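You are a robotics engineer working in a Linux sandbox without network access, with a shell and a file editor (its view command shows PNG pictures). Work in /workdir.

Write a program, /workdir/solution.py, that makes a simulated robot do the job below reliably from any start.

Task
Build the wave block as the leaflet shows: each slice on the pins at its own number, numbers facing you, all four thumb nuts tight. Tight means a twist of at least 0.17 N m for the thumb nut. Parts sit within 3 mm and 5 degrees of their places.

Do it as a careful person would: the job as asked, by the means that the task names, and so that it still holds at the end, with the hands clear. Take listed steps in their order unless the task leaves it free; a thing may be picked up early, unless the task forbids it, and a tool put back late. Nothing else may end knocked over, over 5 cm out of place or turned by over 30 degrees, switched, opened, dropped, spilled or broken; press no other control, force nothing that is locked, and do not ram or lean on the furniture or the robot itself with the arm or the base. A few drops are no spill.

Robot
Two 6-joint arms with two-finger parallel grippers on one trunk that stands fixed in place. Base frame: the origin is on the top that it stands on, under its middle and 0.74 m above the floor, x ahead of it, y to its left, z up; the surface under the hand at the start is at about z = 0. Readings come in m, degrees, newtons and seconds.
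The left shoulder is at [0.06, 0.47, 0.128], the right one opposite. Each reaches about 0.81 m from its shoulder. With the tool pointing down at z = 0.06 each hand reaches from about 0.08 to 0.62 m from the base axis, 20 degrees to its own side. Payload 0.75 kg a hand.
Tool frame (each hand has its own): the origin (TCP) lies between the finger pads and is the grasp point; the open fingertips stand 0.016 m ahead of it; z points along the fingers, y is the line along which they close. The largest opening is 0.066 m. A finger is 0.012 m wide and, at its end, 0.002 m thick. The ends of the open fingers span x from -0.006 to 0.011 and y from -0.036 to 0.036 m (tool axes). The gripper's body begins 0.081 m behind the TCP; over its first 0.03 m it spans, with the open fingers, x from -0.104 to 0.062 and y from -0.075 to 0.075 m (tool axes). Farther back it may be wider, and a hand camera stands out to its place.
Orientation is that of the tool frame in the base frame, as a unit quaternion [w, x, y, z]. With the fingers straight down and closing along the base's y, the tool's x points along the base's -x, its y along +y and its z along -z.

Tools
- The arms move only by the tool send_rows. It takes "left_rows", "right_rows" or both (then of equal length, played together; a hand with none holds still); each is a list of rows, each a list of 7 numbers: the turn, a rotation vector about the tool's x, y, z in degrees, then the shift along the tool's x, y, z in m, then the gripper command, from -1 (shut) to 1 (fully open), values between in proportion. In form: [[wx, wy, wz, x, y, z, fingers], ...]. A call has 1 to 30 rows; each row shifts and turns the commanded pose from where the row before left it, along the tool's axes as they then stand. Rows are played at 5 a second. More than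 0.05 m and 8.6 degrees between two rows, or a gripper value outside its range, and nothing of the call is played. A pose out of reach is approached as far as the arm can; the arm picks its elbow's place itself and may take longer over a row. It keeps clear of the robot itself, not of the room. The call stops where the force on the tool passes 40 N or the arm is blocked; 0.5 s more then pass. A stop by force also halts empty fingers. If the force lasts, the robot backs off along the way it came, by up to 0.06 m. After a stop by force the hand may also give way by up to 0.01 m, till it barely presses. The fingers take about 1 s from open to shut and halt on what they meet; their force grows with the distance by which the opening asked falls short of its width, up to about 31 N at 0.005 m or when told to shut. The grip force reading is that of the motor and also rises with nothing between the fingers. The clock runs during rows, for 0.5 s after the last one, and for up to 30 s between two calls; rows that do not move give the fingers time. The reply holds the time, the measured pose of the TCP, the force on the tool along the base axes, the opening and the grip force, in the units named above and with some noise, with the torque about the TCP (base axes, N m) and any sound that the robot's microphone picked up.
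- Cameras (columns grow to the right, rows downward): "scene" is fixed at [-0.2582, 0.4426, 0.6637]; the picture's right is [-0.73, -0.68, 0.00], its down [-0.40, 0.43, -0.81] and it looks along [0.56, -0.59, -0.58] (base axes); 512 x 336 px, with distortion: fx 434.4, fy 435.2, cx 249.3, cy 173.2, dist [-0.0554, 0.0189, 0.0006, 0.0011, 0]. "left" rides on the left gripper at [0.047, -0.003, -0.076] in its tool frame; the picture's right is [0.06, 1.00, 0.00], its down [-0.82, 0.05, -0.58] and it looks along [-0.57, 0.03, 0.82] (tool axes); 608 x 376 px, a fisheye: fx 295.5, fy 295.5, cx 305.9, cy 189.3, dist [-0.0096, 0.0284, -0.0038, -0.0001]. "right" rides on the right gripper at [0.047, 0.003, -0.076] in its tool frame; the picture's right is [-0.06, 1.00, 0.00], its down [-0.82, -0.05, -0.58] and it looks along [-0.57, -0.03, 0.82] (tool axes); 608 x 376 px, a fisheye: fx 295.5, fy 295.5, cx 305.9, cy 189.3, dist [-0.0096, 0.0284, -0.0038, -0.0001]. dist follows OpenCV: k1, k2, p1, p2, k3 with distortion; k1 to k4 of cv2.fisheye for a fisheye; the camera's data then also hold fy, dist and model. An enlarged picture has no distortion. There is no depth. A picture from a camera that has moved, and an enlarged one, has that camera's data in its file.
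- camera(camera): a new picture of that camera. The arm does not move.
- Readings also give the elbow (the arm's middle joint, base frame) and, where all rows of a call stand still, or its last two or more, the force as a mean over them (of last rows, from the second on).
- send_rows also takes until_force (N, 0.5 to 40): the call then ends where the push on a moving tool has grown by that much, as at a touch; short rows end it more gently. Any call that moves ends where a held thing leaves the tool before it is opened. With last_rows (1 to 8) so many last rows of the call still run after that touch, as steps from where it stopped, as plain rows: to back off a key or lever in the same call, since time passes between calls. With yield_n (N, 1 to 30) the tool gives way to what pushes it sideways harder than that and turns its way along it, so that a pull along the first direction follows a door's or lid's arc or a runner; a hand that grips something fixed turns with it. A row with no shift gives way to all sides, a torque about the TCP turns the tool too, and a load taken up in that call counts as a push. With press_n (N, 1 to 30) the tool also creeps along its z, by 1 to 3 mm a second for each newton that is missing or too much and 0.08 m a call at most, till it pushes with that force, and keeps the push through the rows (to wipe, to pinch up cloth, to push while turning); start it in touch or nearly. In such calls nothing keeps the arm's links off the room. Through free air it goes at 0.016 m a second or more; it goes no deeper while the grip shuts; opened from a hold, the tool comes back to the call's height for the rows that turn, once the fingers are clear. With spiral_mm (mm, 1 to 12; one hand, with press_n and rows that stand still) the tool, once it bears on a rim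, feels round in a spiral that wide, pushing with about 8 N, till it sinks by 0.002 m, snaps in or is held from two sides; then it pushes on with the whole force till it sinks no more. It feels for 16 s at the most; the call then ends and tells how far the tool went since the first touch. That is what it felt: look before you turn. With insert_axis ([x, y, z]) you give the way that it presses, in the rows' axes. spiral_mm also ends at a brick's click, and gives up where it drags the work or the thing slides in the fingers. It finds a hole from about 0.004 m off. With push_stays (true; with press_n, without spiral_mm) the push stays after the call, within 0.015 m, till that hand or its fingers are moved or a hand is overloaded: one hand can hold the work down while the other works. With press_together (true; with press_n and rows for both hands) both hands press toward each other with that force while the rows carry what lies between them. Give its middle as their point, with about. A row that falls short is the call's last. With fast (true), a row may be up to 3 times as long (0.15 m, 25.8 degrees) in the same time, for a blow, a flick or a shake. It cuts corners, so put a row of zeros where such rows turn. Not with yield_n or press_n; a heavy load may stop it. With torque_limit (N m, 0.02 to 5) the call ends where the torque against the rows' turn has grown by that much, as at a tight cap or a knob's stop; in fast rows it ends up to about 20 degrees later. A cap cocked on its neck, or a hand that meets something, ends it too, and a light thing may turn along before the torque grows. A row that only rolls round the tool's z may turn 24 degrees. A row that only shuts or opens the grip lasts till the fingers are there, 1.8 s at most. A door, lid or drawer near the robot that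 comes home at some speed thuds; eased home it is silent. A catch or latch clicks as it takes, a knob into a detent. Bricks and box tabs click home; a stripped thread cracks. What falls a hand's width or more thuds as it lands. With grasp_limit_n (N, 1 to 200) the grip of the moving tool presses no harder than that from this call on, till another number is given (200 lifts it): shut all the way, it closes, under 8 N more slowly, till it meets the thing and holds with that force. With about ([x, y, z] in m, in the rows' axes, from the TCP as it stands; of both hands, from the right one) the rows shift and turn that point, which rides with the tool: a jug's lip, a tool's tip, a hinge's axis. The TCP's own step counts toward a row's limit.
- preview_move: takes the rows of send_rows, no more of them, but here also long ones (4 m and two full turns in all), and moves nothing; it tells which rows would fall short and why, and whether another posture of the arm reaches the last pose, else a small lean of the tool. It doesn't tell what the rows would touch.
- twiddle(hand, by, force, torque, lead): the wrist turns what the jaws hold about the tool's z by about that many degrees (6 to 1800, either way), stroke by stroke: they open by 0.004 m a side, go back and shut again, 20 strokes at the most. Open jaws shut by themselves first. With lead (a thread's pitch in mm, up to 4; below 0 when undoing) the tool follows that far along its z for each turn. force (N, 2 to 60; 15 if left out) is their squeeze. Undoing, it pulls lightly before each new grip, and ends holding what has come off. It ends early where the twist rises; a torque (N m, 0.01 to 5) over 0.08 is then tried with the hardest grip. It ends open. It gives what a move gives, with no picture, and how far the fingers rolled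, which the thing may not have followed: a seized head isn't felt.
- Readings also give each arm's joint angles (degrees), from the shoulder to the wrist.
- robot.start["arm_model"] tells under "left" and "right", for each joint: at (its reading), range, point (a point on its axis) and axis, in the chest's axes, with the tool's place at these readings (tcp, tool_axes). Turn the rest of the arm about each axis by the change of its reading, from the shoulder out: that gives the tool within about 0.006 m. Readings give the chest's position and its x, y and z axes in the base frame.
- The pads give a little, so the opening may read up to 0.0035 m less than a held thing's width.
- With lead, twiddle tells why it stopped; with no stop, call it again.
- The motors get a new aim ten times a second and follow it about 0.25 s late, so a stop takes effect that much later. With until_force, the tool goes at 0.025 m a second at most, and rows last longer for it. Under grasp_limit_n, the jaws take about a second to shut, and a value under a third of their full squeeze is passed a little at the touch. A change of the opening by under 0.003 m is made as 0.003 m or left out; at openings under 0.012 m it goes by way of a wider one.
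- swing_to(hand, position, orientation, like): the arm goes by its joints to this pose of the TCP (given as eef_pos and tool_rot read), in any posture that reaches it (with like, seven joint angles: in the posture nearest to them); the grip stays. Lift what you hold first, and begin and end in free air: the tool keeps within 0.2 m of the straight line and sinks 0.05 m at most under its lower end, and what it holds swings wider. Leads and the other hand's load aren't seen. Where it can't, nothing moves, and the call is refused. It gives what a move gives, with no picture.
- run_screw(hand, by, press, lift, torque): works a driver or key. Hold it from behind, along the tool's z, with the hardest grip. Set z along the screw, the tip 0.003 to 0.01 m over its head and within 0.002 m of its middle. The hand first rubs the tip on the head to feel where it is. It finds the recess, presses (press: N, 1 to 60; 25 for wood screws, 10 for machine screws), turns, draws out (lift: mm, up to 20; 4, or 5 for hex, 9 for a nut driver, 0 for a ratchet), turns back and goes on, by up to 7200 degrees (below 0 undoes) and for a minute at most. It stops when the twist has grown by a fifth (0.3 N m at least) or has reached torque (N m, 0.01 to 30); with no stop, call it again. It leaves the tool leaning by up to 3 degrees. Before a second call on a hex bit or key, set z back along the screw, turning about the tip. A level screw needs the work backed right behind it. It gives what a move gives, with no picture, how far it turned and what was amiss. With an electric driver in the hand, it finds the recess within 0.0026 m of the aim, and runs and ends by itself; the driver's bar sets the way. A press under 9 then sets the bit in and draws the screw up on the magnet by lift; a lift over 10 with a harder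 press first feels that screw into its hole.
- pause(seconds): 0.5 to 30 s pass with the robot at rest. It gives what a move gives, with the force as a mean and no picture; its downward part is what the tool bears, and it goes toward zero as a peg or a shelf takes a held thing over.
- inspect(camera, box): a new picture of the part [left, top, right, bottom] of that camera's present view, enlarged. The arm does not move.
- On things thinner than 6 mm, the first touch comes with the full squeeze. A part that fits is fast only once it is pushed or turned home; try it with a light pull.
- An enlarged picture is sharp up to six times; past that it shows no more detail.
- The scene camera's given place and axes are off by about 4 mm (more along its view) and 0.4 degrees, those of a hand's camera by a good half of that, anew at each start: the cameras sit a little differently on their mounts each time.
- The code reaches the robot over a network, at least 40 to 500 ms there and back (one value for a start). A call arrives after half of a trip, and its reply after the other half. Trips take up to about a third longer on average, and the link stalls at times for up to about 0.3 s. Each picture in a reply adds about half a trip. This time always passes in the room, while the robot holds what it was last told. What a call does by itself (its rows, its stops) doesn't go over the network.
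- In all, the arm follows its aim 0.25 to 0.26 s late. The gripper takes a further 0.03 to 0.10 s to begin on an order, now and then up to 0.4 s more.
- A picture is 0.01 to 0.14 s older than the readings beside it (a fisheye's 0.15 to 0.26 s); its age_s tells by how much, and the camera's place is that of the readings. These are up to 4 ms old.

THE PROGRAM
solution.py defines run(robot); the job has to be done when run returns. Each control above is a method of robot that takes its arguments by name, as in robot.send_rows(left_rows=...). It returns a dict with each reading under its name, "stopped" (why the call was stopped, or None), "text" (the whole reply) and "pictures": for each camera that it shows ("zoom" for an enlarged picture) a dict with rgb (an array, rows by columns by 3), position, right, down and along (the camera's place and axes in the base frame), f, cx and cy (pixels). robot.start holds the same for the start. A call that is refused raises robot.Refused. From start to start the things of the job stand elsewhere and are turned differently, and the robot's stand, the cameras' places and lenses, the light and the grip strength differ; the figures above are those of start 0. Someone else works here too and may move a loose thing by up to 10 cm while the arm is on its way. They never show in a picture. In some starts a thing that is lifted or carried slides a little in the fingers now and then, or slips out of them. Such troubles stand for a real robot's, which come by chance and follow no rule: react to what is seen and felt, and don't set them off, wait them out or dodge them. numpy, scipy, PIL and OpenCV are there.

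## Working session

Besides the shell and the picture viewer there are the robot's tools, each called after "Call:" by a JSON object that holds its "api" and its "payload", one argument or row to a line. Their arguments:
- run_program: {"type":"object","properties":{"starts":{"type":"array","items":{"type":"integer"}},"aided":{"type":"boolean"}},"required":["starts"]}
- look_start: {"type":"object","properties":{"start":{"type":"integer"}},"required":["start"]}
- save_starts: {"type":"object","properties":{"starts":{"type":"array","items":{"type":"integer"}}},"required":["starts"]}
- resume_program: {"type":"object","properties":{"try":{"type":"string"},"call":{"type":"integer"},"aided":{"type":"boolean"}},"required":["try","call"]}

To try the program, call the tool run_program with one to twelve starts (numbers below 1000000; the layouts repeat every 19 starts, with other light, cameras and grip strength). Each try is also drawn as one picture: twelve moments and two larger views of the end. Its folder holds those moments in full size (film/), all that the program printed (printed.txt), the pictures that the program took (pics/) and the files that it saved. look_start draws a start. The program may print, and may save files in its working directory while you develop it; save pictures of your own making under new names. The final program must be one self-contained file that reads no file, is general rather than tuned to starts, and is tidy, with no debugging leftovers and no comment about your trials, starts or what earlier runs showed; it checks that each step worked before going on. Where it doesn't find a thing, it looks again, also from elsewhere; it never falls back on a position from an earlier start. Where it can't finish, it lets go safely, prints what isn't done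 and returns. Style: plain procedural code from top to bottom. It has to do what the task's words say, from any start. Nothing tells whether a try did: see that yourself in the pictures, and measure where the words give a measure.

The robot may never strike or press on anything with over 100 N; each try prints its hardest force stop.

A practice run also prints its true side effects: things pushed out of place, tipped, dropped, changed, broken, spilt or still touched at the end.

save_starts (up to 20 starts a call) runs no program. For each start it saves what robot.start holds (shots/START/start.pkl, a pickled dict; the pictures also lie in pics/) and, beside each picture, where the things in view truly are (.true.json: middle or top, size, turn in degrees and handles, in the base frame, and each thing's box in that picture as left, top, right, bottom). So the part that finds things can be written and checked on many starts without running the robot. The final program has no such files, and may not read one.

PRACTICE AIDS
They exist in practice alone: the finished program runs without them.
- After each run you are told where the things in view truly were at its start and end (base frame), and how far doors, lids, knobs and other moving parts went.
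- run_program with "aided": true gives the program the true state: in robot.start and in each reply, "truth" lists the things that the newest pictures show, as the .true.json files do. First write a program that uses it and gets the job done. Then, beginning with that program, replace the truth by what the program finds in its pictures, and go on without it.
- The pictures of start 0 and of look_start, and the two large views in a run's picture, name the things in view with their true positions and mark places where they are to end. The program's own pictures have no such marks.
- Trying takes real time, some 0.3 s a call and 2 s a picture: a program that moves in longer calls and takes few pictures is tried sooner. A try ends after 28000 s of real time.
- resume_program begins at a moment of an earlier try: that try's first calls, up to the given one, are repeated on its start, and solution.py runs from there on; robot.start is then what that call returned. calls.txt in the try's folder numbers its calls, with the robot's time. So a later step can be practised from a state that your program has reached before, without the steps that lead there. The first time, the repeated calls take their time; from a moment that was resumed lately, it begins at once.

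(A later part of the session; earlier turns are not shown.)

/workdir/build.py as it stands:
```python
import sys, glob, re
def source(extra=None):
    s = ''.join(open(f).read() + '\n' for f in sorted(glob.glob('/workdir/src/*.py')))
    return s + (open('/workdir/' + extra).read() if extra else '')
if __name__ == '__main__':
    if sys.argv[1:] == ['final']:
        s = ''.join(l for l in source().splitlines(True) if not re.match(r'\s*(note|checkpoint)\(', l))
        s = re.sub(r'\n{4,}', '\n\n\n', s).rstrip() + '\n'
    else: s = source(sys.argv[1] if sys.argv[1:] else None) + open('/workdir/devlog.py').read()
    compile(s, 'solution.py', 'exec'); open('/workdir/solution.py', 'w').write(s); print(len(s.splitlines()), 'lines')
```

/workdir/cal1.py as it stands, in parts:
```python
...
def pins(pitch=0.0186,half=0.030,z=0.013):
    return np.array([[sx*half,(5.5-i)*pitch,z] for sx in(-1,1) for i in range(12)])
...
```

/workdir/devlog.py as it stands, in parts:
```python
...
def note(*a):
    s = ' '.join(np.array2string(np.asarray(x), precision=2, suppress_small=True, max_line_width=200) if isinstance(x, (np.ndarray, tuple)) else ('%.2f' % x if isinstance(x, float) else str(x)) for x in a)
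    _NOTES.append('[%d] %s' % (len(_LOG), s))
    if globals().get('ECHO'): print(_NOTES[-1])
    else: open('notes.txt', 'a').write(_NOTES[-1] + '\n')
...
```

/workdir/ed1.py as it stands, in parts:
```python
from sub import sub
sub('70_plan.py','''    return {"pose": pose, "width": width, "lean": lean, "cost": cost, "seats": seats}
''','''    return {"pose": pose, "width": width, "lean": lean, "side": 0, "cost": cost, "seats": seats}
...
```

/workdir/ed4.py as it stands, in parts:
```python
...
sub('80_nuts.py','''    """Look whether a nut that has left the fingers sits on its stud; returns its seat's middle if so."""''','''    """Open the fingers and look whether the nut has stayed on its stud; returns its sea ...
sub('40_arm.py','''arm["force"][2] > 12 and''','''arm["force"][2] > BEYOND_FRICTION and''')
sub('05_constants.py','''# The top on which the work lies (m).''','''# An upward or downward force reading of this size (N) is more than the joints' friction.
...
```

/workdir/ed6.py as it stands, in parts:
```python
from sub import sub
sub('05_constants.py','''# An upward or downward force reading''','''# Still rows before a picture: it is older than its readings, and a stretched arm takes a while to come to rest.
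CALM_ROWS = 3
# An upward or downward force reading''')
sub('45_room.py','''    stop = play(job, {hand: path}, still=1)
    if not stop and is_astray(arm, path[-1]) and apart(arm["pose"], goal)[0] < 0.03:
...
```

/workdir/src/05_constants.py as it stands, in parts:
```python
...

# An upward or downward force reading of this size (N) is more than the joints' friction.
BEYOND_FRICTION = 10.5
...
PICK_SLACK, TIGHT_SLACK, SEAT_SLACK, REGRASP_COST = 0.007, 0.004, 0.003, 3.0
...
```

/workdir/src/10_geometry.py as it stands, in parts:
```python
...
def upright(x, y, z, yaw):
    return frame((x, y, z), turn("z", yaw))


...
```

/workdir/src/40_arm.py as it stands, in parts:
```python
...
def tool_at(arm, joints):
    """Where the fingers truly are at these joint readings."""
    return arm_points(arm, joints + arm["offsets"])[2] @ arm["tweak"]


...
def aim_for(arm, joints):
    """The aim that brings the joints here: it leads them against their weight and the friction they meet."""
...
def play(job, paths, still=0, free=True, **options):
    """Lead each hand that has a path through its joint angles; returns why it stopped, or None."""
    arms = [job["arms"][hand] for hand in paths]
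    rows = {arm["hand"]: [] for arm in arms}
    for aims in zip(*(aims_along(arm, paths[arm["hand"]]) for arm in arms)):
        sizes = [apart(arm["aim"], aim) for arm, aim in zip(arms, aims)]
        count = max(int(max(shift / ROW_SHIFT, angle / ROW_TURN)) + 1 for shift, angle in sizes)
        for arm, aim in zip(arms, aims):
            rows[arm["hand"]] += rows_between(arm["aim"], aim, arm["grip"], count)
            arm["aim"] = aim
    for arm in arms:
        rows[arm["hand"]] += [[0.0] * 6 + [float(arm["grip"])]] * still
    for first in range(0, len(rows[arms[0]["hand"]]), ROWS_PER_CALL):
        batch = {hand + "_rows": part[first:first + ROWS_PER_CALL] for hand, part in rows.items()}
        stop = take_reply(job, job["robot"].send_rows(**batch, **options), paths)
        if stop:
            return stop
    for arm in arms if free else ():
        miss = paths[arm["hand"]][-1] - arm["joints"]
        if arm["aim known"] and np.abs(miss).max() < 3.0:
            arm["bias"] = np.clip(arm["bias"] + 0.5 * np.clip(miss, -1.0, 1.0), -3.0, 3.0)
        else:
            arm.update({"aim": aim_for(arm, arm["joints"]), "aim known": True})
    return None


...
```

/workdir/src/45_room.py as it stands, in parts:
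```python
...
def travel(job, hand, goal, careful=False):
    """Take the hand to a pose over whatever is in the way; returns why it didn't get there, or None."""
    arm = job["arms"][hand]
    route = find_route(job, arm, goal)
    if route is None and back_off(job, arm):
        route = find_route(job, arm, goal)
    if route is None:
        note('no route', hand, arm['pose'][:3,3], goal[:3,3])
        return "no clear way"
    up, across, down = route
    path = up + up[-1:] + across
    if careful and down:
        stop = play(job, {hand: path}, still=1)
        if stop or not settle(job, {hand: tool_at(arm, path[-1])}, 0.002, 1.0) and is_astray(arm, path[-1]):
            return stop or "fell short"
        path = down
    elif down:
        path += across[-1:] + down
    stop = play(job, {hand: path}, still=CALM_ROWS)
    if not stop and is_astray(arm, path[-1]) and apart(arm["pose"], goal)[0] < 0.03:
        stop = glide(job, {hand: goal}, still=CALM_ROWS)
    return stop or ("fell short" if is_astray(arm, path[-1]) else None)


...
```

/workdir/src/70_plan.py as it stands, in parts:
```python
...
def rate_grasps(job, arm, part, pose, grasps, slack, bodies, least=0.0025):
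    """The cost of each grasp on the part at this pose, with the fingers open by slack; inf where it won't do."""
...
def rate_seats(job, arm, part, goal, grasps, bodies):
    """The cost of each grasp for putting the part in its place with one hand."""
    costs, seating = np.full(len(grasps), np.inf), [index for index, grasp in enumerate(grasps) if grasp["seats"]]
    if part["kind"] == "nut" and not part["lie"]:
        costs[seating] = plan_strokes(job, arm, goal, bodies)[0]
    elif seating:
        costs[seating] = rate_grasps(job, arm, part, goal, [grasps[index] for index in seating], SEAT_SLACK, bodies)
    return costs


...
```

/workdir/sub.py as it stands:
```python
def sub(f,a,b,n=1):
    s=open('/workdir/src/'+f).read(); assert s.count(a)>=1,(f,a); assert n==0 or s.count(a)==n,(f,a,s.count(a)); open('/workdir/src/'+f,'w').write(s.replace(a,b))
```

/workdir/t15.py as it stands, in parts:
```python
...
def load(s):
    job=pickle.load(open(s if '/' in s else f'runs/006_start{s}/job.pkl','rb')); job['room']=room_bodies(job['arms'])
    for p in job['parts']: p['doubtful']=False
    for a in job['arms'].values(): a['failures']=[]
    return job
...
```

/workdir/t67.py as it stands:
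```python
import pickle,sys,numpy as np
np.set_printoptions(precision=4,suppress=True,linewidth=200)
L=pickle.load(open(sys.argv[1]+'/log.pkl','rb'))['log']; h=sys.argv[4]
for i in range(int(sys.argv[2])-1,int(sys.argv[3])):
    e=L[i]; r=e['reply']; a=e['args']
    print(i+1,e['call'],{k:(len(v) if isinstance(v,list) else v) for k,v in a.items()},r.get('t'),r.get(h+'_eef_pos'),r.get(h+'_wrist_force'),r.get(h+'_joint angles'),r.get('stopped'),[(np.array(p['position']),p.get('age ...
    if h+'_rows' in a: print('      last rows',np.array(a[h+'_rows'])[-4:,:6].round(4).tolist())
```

```bash
cd /workdir && cat > ed8.py <<'EOF'
from sub import sub
sub('40_arm.py','''        if arm["aim known"] and np.abs(miss).max() < 3.0:
            arm["bias"] = np.clip(arm["bias"] + 0.5 * np.clip(miss, -1.0, 1.0), -3.0, 3.0)
        else:
            arm.update({"aim": aim_for(arm, arm["joints"]), "aim known": True})
''','''        if not arm["aim known"]:
            arm.update({"aim": aim_for(arm, arm["joints"]), "aim known": True})
        elif np.abs(miss).max() < 3.0:
            arm["bias"] = np.clip(arm["bias"] + 0.5 * np.clip(miss, -1.0, 1.0), -3.0, 3.0)
        else:
            note('big miss', arm['hand'], miss, arm['force'])
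            arm["aim known"] = False
''')
sub('45_room.py','''    if careful and down:
        stop = play(job, {hand: path}, still=1)
''','''    if careful and down:
        # Near the end of its reach the hand comes down aslant at first; it settles where its way turns upright.
        steps = np.diff([tool_at(arm, joints)[:2, 3] for joints in path[-1:] + down], axis=0)
        aslant = int(np.argmin(np.linalg.norm(steps, axis=1) > 0.003))
        if aslant:
            note('aslant', hand, aslant, len(down))
            path, down = path + path[-1:] + down[:aslant], down[aslant:]
        stop = play(job, {hand: path}, still=1)
''')
EOF
python3 ed8.py; cat > t74.py <<'EOF'
# how often did "aim known and miss>3" occur?  replay is costly; look for big drift in notes instead
import glob,re,numpy as np
for d in sorted(glob.glob('runs/040_*')+glob.glob('runs/033_*')):
    for l in open(d+'/notes.txt'):
        m=re.match(r'\[(\d+)\]    settle (\d) \[(.*?)\]',l)
        if m and np.abs(np.array(m.group(3).split(),float)).max()>9: print(d[5:],l.strip())
EOF
python3 t74.py; python3 t67.py runs/040_start220 306 318 left | grep -v "last rows"
```

```text
033_start206 [499]    settle 0 [-2.21 -2.76 13.34] 2.65
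033_start206 [565]    settle 0 [-2.27  0.16  9.14] 0.98
033_start206 [765]    settle 0 [-1.64  0.07 10.25] 1.82
033_start208 [522]    settle 0 [ 0.52 -2.53 15.1 ] 2.11
033_start208 [592]    settle 0 [ 1.24 -0.31 11.71] 2.09
033_start208 [718]    settle 0 [ 1.07 -0.83 14.08] 2.53
033_start208 [818]    settle 0 [ 0.98  2.82 13.21] 1.81
033_start209 [527]    settle 0 [-0.95 -1.43 12.85] 1.90
033_start209 [608]    settle 0 [ 0.96 -2.39  9.74] 3.16
033_start209 [737]    settle 0 [ 0.35  1.94 13.18] 1.87
033_start209 [819]    settle 0 [ 2.11  1.52 12.35] 3.45
033_start210 [486]    settle 0 [ 1.77  0.08 12.56] 1.97
033_start210 [564]    settle 0 [0.9  0.1  9.66] 1.17
033_start210 [696]    settle 0 [ 1.76 -0.71 13.63] 1.02
033_start211 [88]    settle 1 [1.42 0.75 9.65] 1.07
033_start211 [89]    settle 2 [-0.2   0.54  9.62] 0.94
033_start211 [499]    settle 0 [-0.78 -1.65 11.81] 0.88
033_start211 [737]    settle 0 [-0.83 -0.36 11.39] 1.43
033_start211 [802]    settle 0 [ 0.97  0.81 10.3 ] 3.06
033_start212 [496]    settle 0 [-0.39 -1.31 12.53] 2.34
033_start212 [782]    settle 1 [-11.05   3.75  -4.32] 1.64
033_start212 [1021]    settle 0 [-5.55 -1.44 12.27] 0.63
033_start212 [1038]    settle 0 [ 1.04 -3.51 -9.86] 0.37
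033_start213 [486]    settle 0 [ 0.46 -1.2  13.07] 1.54
033_start213 [555]    settle 0 [1.86 0.03 9.06] 2.51
033_start213 [685]    settle 0 [ 0.86 -1.55 15.48] 1.26
033_start213 [755]    settle 0 [-0.24  0.69 10.69] 2.90
033_start214 [566]    settle 0 [-0.68 -2.45 15.48] 3.10
033_start214 [663]    settle 0 [ 2.58  1.39 12.23] 2.57
033_start214 [797]    settle 0 [ 3.53 -0.88 15.44] 2.46
033_start215 [459]    settle 0 [ 0.56 -0.26 16.26] 2.52
033_start215 [661]    settle 0 [-1.07  0.75 17.23] 1.80
033_start215 [731]    settle 0 [ 0.95  1.   12.3 ] 1.56
033_start216 [461]    settle 0 [0.52 0.03 9.85] 1.14
033_start217 [659]    settle 0 [ 0.94  0.38 10.94] 0.77
033_start217 [785]    settle 0 [ 2.05 -1.82 15.68] 1.75
040_start207 [474]    settle 0 [ 0.69 -1.14 11.52] 2.40
040_start207 [661]    settle 0 [ 1.49  1.31 10.26] 1.78
040_start207 [731]    settle 0 [-1.91 -2.47 10.85] 2.69
040_start218 [512]    settle 0 [-0.66 -1.59 14.32] 2.06
040_start218 [750]    settle 0 [ 0.17 -2.58 13.73] 1.56
040_start218 [819]    settle 0 [0.09 0.54 9.41] 1.80
040_start219 [583]    settle 0 [ 0.69 -0.98 11.74] 1.49
040_start219 [778]    settle 0 [-0.2   1.23 15.45] 1.46
040_start220 [312]    settle 4 [-0.8   0.62 12.21] 1.09
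040_start220 [525]    settle 0 [-1.84  0.49 13.64] 1.05
040_start220 [739]    settle 0 [0.32 0.96 9.68] 1.47
040_start220 [796]    settle 2 [ 1.02 -2.89  9.29] 1.03
040_start220 [971]    settle 4 [ 1.75 -1.88  9.05] 1.01
040_start220 [972]    settle 0 [ 2.34 -1.71 11.93] 1.43
040_start220 [1026]    settle 0 [-12.4   -7.13   4.96] 0.33
040_start221 [462]    settle 0 [ 0.02 -2.02 10.52] 1.35
040_start221 [526]    settle 0 [-0.22 -0.53 10.59] 1.73
040_start221 [658]    settle 0 [-1.85 -1.88 10.6 ] 1.78
040_start221 [750]    settle 0 [ 0.89  1.83 11.7 ] 1.88
040_start222 [91]    settle 1 [-2.79  0.88 10.08] 0.75
040_start222 [727]    settle 0 [-0.02 -0.2  12.21] 0.90
040_start222 [799]    settle 0 [0.46 1.3  9.85] 0.55
040_start223 [519]    settle 0 [-1.12  1.19 11.73] 2.74
040_start223 [992]    settle 0 [  5.09  -1.18 -10.51] 0.76
040_start224 [718]    settle 0 [ 0.14 -0.2  12.38] 1.71
040_start225 [558]    settle 0 [-0.58 -1.86 11.37] 3.17
040_start225 [759]    settle 0 [ 0.44 -0.34 13.41] 0.74
040_start226 [446]    settle 0 [ 0.5  -0.74 11.98] 2.82
040_start226 [509]    settle 0 [-1.03  0.48  9.87] 1.59
040_start226 [634]    settle 0 [ 1.62 -0.32 11.59] 1.62
040_start226 [703]    settle 0 [-1.7  -2.24  9.45] 3.56
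040_start227 [586]    settle 0 [ 0.1  -2.51 10.76] 7.62
040_start227 [720]    settle 0 [ 0.43 -0.83 16.04] 0.70
040_start228 [335]    settle 0 [3.38 0.34 9.64] 2.47
040_start228 [619]    settle 0 [-1.35 -2.27 11.32] 1.66
040_start228 [872]    settle 0 [-1.91  0.2  13.4 ] 1.22
306 send_rows {'right_rows': 16} 507.9 [0.3117, 0.4629, 0.2696] [-0.7, -0.1, 0.4] [0.2, -20.2, 0.0, 102.7, 1.8, 97.0, 1.7] None []
307 camera {'camera': 'right'} None None None None None [(array([ 0.4607, -0.0639,  0.1802]), 0.19)]
308 send_rows {'right_rows': 2} 509.2 [0.3117, 0.4629, 0.2696] [-0.3, 0.4, 0.0] [0.2, -20.2, 0.0, 102.7, 1.8, 97.0, 1.7] None []
309 send_rows {'right_rows': 2} 510.2 [0.3117, 0.4629, 0.2696] [0.8, -0.4, -0.2] [0.2, -20.2, 0.0, 102.7, 1.8, 97.0, 1.7] None []
310 send_rows {'right_rows': 2} 511.2 [0.3117, 0.4629, 0.2696] [0.3, -0.5, -0.2] [0.2, -20.2, 0.0, 102.7, 1.8, 97.0, 1.7] None []
311 send_rows {'right_rows': 2} 512.3 [0.3117, 0.4629, 0.2696] [-0.1, -0.2, 0.6] [0.2, -20.2, 0.0, 102.7, 1.8, 97.0, 1.7] None []
312 send_rows {'right_rows': 2} 513.3 [0.3117, 0.4629, 0.2696] [0.6, -0.3, 0.4] [0.2, -20.2, 0.0, 102.7, 1.8, 97.0, 1.7] None []
313 send_rows {'right_rows': 8} 515.5 [0.3117, 0.4629, 0.2696] [0.9, -0.4, 0.5] [0.2, -20.2, 0.0, 102.7, 1.8, 97.0, 1.7] None []
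314 camera {'camera': 'right'} None None None None None [(array([ 0.4636, -0.0483,  0.0945]), 0.199)]
315 send_rows {'right_rows': 2} 516.7 [0.3117, 0.4629, 0.2696] [0.3, 0.4, -0.1] [0.2, -20.2, 0.0, 102.7, 1.8, 97.0, 1.7] None []
316 send_rows {'right_rows': 2} 517.7 [0.3117, 0.4629, 0.2696] [0.9, -0.7, -1.1] [0.2, -20.2, 0.0, 102.7, 1.8, 97.0, 1.7] None []
317 send_rows {'right_rows': 2} 518.7 [0.3117, 0.4629, 0.2696] [0.3, -0.1, -0.5] [0.2, -20.2, 0.0, 102.7, 1.8, 97.0, 1.7] None []
318 send_rows {'right_rows': 25} 525.2 [0.3117, 0.4629, 0.2696] [0.6, -0.6, -0.7] [0.2, -20.2, 0.0, 102.7, 1.8, 97.0, 1.7] None []
```

```bash
cd /workdir && python3 t67.py runs/040_start220 304 318 right; python3 - <<'EOF'
import pickle
L=pickle.load(open('/workdir/runs/040_start220/log.pkl','rb'))['log']
for i in range(303,318):
    t=L[i]['reply']['text']
    if 'reach' in t: print(i+1,t[:300])
EOF
grep -n "short\|no route" runs/040_*/notes.txt | head -20; awk -F'[][]' '$2>=298 && $2<=308' runs/040_start220/notes.txt | cut -c1-170;  awk -F'[][]' '$2>=962 && $2<=976' runs/040_start220/notes.txt | cut -c1-170
```

```text
304 send_rows {'right_rows': 6} 502.9 [0.2767, -0.2593, 0.116] [1.1, -0.1, -4.7] [37.8, -11.5, 0.0, 125.7, 11.4, 58.0, -56.3] None []
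      last rows [[0.0345, 0.0303, 0.0878, -0.0055, -0.0002, -0.0256], [0.0, 0.0, 0.0, 0.0, 0.0, 0.0], [0.0, 0.0, 0.0, 0.0, 0.0, 0.0], [0.0, 0.0, 0.0, 0.0, 0.0, 0.0]]
305 camera {'camera': 'right'} None None None None None [(array([ 0.2733, -0.3211,  0.1796]), 0.192)]
306 send_rows {'right_rows': 16} 507.9 [0.4567, 0.0101, 0.1316] [-12.4, -12.4, -4.2] [44.5, 49.3, 0.0, 34.2, 19.1, 80.1, -50.9] None []
      last rows [[-0.2851, -1.084, -0.8208, -0.0111, -0.0057, 0.016], [0.0, 0.0, 0.0, 0.0, 0.0, 0.0], [0.0, 0.0, 0.0, 0.0, 0.0, 0.0], [0.0, 0.0, 0.0, 0.0, 0.0, 0.0]]
307 camera {'camera': 'right'} None None None None None [(array([ 0.4607, -0.0639,  0.1802]), 0.19)]
308 send_rows {'right_rows': 2} 509.2 [0.4556, 0.0241, 0.1228] [-11.6, -11.9, -2.9] [45.6, 55.2, 0.0, 24.4, 18.5, 84.1, -48.4] None []
      last rows [[-0.1389, 0.5958, 0.3803, -0.0075, 0.0007, 0.0129], [0.0, 0.0, 0.0, 0.0, 0.0, 0.0]]
309 send_rows {'right_rows': 2} 510.2 [0.4561, 0.0239, 0.1226] [1.9, 0.7, 1.3] [45.6, 55.3, 0.0, 24.3, 18.4, 84.1, -48.3] None []
      last rows [[0.413, -0.1658, 0.1997, 0.0013, -0.0035, -0.0034], [0.0, 0.0, 0.0, 0.0, 0.0, 0.0]]
310 send_rows {'right_rows': 2} 511.2 [0.4578, 0.0231, 0.1214] [-1.1, -1.1, -3.7] [45.4, 55.2, 0.0, 24.6, 18.6, 83.8, -48.5] None []
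      last rows [[1.2096, -1.4601, -0.7654, -0.0091, -0.0001, -0.019], [0.0, 0.0, 0.0, 0.0, 0.0, 0.0]]
311 send_rows {'right_rows': 2} 512.3 [0.4566, 0.0243, 0.1195] [12.2, 12.4, 1.1] [45.6, 55.2, 0.0, 25.0, 18.4, 83.4, -48.5] None []
      last rows [[-0.362, 0.5571, 0.0525, 0.0006, 0.0023, 0.0066], [0.0, 0.0, 0.0, 0.0, 0.0, 0.0]]
312 send_rows {'right_rows': 2} 513.3 [0.4567, 0.0246, 0.1389] [11.0, 12.0, 1.7] [45.6, 54.4, 0.0, 23.3, 18.5, 84.4, -48.1] None []
      last rows [[1.2499, -1.3014, -0.2601, -0.0065, -0.0023, -0.0199], [0.0, 0.0, 0.0, 0.0, 0.0, 0.0]]
313 send_rows {'right_rows': 8} 515.5 [0.4587, 0.0254, 0.046] [-11.0, -10.9, -1.4] [45.4, 54.9, 0.0, 39.9, 20.0, 69.8, -54.1] None []
      last rows [[-0.0227, -0.0077, -0.0346, 0.0057, -0.0, 0.0128], [0.0, 0.0, 0.0, 0.0, 0.0, 0.0], [0.0, 0.0, 0.0, 0.0, 0.0, 0.0], [0.0, 0.0, 0.0, 0.0, 0.0, 0.0]]
314 camera {'camera': 'right'} None None None None None [(array([ 0.4636, -0.0483,  0.0945]), 0.199)]
315 send_rows {'right_rows': 2} 516.7 [0.46, 0.0256, 0.0502] [7.0, 6.7, -2.5] [45.4, 54.2, 0.0, 40.4, 19.9, 69.2, -54.2] None []
      last rows [[2.2626, -1.5683, -1.1258, -0.0142, -0.0015, -0.0242], [0.0, 0.0, 0.0, 0.0, 0.0, 0.0]]
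316 send_rows {'right_rows': 2} 517.7 [0.4595, 0.0266, 0.0513] [14.2, 12.9, -0.5] [45.5, 53.9, 0.0, 40.8, 19.8, 68.8, -54.2] None []
      last rows [[0.2039, -0.0726, -0.055, -0.0003, 0.0003, 0.0004], [0.0, 0.0, 0.0, 0.0, 0.0, 0.0]]
317 send_rows {'right_rows': 2} 518.7 [0.4583, 0.0257, 0.0489] [12.8, 14.1, 0.0] [45.5, 53.6, 0.0, 41.8, 19.8, 68.2, -54.2] None []
      last rows [[-0.1665, -0.1652, 0.3267, 0.0018, -0.0003, 0.0015], [0.0, 0.0, 0.0, 0.0, 0.0, 0.0]]
318 send_rows {'right_rows': 25} 525.2 [0.3249, -0.4724, 0.2737] [6.8, -0.6, 3.8] [0.5, -18.2, 0.0, 100.2, -1.4, 96.6, 1.5] None []
      last rows [[1.2891, 1.1368, 5.7165, 0.0267, -0.0155, 0.0025], [0.0, 0.0, 0.0, 0.0, 0.0, 0.0], [0.0, 0.0, 0.0, 0.0, 0.0, 0.0], [0.0, 0.0, 0.0, 0.0, 0.0, 0.0]]
runs/040_start225/notes.txt:433:[473] no route right [ 0.31 -0.3   0.07] [ 0.36 -0.3   0.04]
[298]   off [ -4.15  -0.9  -14.64   0.14  -0.06  -0.04]
[299]   enter [-5.47  0.6   0.3   3.4 ]
[300]   down [-0.76 -4.8  -4.3  19.8 ]
[301]   hold [ 0.06 -0.41  0.16  0.14  0.05 -0.09] 0.70 71 [0 0 0]
[302]   eased [-2.4 -2.1  0.5]
[305]   plate [-0.75 -0.82 -0.49 -0.24  0.04 -0.04] 0.63 572
[305]   seated slice 10 [-0.39  0.03 -0.3   0.07  0.26 -0.27] 0.71 149
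[305] checkpoint slice9
[305] plan slice 11 [0.46 0.02] cost 7.33 seat [ 0.27 -0.28] [('right', -25, 0, 44)]
[307]   refit slice 11 [-1.55  1.94 -0.53] -0.14 0.78 189 189
[307]   number 11 0.74 best 11 0 [0.14 0.74]
[308]    settle 0 [-1.91  0.11 -3.79] 0.55
[962]    twist -36.77 [0.07 0.11 0.39] [ 1.9 -0.3 -0.1] 21.50 [ 241.22 -341.61   65.59]
[965]   plate [ 0.26 -0.33 -0.52 -0.28 -0.07  0.05] 0.60 654
[965]   seated a nut [-0.04  0.33  0.17 -0.51  1.12 -0.12] 0.75 80
[965] checkpoint tightened
[965] checkpoint nut3
[967]    settle 0 [-0.01 -3.38 -8.08] 0.83
[968]    settle 1 [ 0.92 -1.93 -5.49] 0.27
[969]    settle 2 [ 0.93 -1.53 -4.49] 0.27
[970]    settle 3 [ 1.69 -1.51  3.05] 0.50
[971]    settle 4 [ 1.75 -1.88  9.05] 1.01
[972]    settle 0 [ 2.34 -1.71 11.93] 1.43
[973]    settle 1 [1.32 0.43 1.94] 0.76
[974]    settle 2 [ 0.8  -0.54  3.62] 0.81
[975]    settle 3 [ 0.09 -0.82  2.49] 0.42
```

```bash
cd /workdir && cat >> t73.py <<'EOF'
print([ (r[0],r[4],r[5],r[2]) for r in sorted(rows) if r[0]<75])
EOF
python3 t73.py | tail -1; grep -h "plan slice 2 \|plan slice 1 \|plan slice 4 " runs/040_*/notes.txt | cut -c1-110 | head -70
```

```text
[(12.9, 'slice 8', 'right', 0), (33.1, 'a spacer', 'right', 0), (34.8, 'slice 2', 'left', 0), (40.0, 'slice 2', 'left', 1), (40.6, 'slice 2', 'left', 0), (40.6, 'slice 2', 'left', 0), (40.7, 'slice 2', 'left', 0), (40.8, 'slice 2', 'left', 0), (40.8, 'slice 2', 'left', 0), (40.9, 'slice 2', 'left', 1), (41.1, 'slice 2', 'left', 1), (41.5, 'slice 2', 'left', 0), (41.6, 'slice 2', 'left', 0), (41.6, 'slice 2', 'left', 0), (41.8, 'slice 2', 'left', 0), (41.8, 'slice 2', 'left', 0), (42.1, 'slice 2', 'left', 0), (42.3, 'slice 2', 'left', 0), (42.3, 'slice 2', 'left', 0), (42.3, 'slice 2', 'left', 0), (42.6, 'slice 2', 'left', 0), (42.7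, 'slice 2', 'left', 0), (43.2, 'slice 2', 'left', 0), (43.4, 'slice 2', 'left', 0), (48.5, 'slice 2', 'left', 1), (53.9, 'a spacer', 'left', 0), (53.9, 'a spacer', 'left', 0), (54.3, 'a spacer', 'left', 0), (57.9, 'a spacer', 'right', 0), (58.5, 'a spacer', 'right', 0), (68.4, 'a spacer', 'left', 0), (68.9, 'a spacer', 'left', 0)]
[56] plan slice 1 [ 0.32 -0.45] cost 0.68 seat [ 0.27 -0.04] [('right', -12, 0, 44)]
[76] plan slice 2 [0.34 0.2 ] cost 7.13 seat [ 0.27 -0.06] [('left', 0, 0, 44)]
[115] plan slice 4 [0.47 0.12] cost 8.64 table [ 0.14 -0.02] [('left', 0, 0, 44)]
[129] plan slice 4 [ 0.14 -0.02] cost 3.78 seat [ 0.27 -0.1 ] [('right', 0, 0, 44)]
[56] plan slice 1 [ 0.28 -0.45] cost 0.67 seat [ 0.28 -0.04] [('right', -12, 0, 44)]
[77] plan slice 2 [0.24 0.24] cost 6.85 seat [ 0.28 -0.06] [('left', 0, 0, 44)]
[120] plan slice 4 [0.48 0.13] cost 7.76 table [ 0.16 -0.02] [('left', 0, 0, 44)]
[135] plan slice 4 [ 0.16 -0.02] cost 3.02 seat [ 0.28 -0.1 ] [('right', -12, 0, 44)]
[56] plan slice 1 [ 0.22 -0.36] cost 0.83 seat [ 0.27 -0.04] [('right', -12, 0, 44)]
[77] plan slice 2 [0.45 0.1 ] cost 6.83 seat [ 0.27 -0.06] [('left', 0, 0, 44)]
[97] plan slice 2 [0.45 0.1 ] cost 6.99 table [ 0.14 -0.08] [('left', -12, 0, 44)]
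[146] plan slice 2 [ 0.12 -0.06] cost 9.15 table [ 0.14 -0.08] [('right', 12, 0, 44)]
[158] plan slice 2 [ 0.14 -0.08] cost 2.88 seat [ 0.27 -0.06] [('right', -12, 0, 44)]
[195] plan slice 4 [0.3  0.22] cost 6.86 table [ 0.14 -0.08] [('left', -12, 0, 44)]
[209] plan slice 4 [ 0.14 -0.08] cost 2.91 seat [ 0.27 -0.1 ] [('right', -12, 0, 44)]
[56] plan slice 1 [ 0.29 -0.5 ] cost 0.69 seat [ 0.27 -0.09] [('right', -12, 0, 44)]
[76] plan slice 2 [0.36 0.17] cost 7.25 table [ 0.14 -0.08] [('left', -12, 0, 44)]
[89] plan slice 2 [ 0.14 -0.08] cost 2.91 seat [ 0.27 -0.11] [('right', -12, 0, 44)]
[130] plan slice 4 [0.45 0.08] cost 7.24 table [ 0.14 -0.08] [('left', -12, 0, 44)]
[146] plan slice 4 [ 0.14 -0.08] cost 2.94 seat [ 0.27 -0.15] [('right', -12, 0, 44)]
[56] plan slice 1 [ 0.33 -0.44] cost 0.70 seat [ 0.27 -0.04] [('right', -12, 0, 44)]
[75] plan slice 2 [0.31 0.22] cost 8.84 table [ 0.14 -0.04] [('left', 0, 0, 44)]
[89] plan slice 2 [ 0.14 -0.04] cost 4.55 seat [ 0.27 -0.06] [('right', -25, 0, 44)]
[130] plan slice 4 [0.5  0.14] cost 8.52 table [ 0.14 -0.02] [('left', 0, 0, 44)]
[146] plan slice 4 [ 0.14 -0.02] cost 3.78 seat [ 0.27 -0.1 ] [('right', 0, 0, 44)]
[56] plan slice 1 [ 0.32 -0.43] cost 0.67 seat [ 0.27 -0.04] [('right', -12, 0, 44)]
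[79] plan slice 2 [0.2  0.23] cost 7.24 seat [ 0.27 -0.06] [('left', 0, 0, 44)]
[125] plan slice 4 [0.43 0.13] cost 7.66 table [0.16 0.02] [('left', -12, 0, 44)]
[140] plan slice 4 [0.16 0.02] cost 3.67 seat [ 0.27 -0.1 ] [('right', 0, 0, 44)]
[56] plan slice 1 [ 0.39 -0.42] cost 1.43 seat [ 0.28 -0.04] [('right', 0, 0, 44)]
[80] plan slice 2 [0.32 0.24] cost 7.69 table [ 0.16 -0.02] [('left', 0, 0, 44)]
[93] plan slice 2 [ 0.16 -0.02] cost 3.09 seat [ 0.28 -0.06] [('right', -12, 0, 44)]
[134] plan slice 4 [0.46 0.13] cost 8.24 table [ 0.16 -0.02] [('left', -12, 0, 44)]
[149] plan slice 4 [ 0.16 -0.02] cost 4.21 seat [ 0.28 -0.1 ] [('right', -12, 0, 44)]
[56] plan slice 1 [ 0.26 -0.42] cost 0.73 seat [ 0.28 -0.04] [('right', -12, 0, 44)]
[76] plan slice 2 [0.29 0.23] cost 8.13 table [ 0.14 -0.08] [('left', 0, 0, 44)]
[91] plan slice 2 [ 0.14 -0.08] cost 2.89 seat [ 0.28 -0.06] [('right', -12, 0, 44)]
[130] plan slice 4 [0.47 0.12] cost 6.99 table [ 0.14 -0.08] [('left', -12, 0, 44)]
[143] plan slice 4 [ 0.14 -0.08] cost 2.91 seat [ 0.28 -0.1 ] [('right', -12, 0, 44)]
[56] plan slice 1 [ 0.31 -0.46] cost 0.73 seat [ 0.28 -0.04] [('right', -12, 0, 44)]
[75] plan slice 2 [0.23 0.2 ] cost 7.47 table [ 0.16 -0.02] [('left', 0, 0, 44)]
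[89] plan slice 2 [ 0.16 -0.02] cost 3.05 seat [ 0.28 -0.06] [('right', -12, 0, 44)]
[128] plan slice 4 [0.43 0.15] cost 7.59 table [ 0.16 -0.02] [('left', 0, 0, 44)]
[141] plan slice 4 [ 0.16 -0.02] cost 3.08 seat [ 0.28 -0.1 ] [('right', -12, 0, 44)]
[56] plan slice 1 [ 0.32 -0.45] cost 0.68 seat [ 0.27 -0.04] [('right', -12, 0, 44)]
[76] plan slice 2 [0.34 0.2 ] cost 7.22 seat [ 0.27 -0.06] [('left', 0, 0, 44)]
[115] plan slice 4 [0.47 0.12] cost 8.65 table [ 0.14 -0.02] [('left', 0, 0, 44)]
[129] plan slice 4 [ 0.14 -0.02] cost 3.78 seat [ 0.27 -0.1 ] [('right', 0, 0, 44)]
[56] plan slice 1 [ 0.29 -0.43] cost 0.78 seat [ 0.27 -0.04] [('right', -12, 0, 44)]
[76] plan slice 2 [0.31 0.23] cost 7.09 seat [ 0.27 -0.06] [('left', 0, 0, 44)]
[118] plan slice 4 [0.5  0.13] cost 7.88 table [ 0.16 -0.02] [('left', 0, 0, 44)]
[133] plan slice 4 [ 0.16 -0.02] cost 3.12 seat [ 0.27 -0.1 ] [('right', -12, 0, 44)]
[56] plan slice 1 [ 0.25 -0.43] cost 0.77 seat [ 0.22 -0.04] [('right', -12, 0, 44)]
[76] plan slice 2 [0.17 0.07] cost 2.92 seat [ 0.22 -0.06] [('right', -12, 0, 44)]
[118] plan slice 4 [0.37 0.14] cost 6.96 table [0.14 0.1 ] [('left', -12, 0, 44)]
[131] plan slice 4 [0.14 0.1 ] cost 2.77 seat [ 0.22 -0.1 ] [('right', -12, 0, 44)]
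```

```bash
cd /workdir && cat > ed9.py <<'EOF'
from sub import sub
sub('70_plan.py','''        costs[seating] = rate_grasps(job, arm, part, goal, [grasps[index] for index in seating], SEAT_SLACK, bodies)
''','''        costs[seating] = rate_grasps(job, arm, part, goal, [grasps[index] for index in seating], SEAT_SLACK, bodies)
        costs += 60 * max(0.0, np.linalg.norm((goal[:3, 3] - arm["shoulder"])[:2]) - STEADY_REACH)
''')
sub('05_constants.py','''# An upward or downward force reading''','''# Beyond this distance from its shoulder (m) an arm is rather unsteady for putting a part onto pins.
STEADY_REACH = 0.53

# An upward or downward force reading''')
EOF
python3 ed9.py; python3 build.py
```

```text
2603 lines
```

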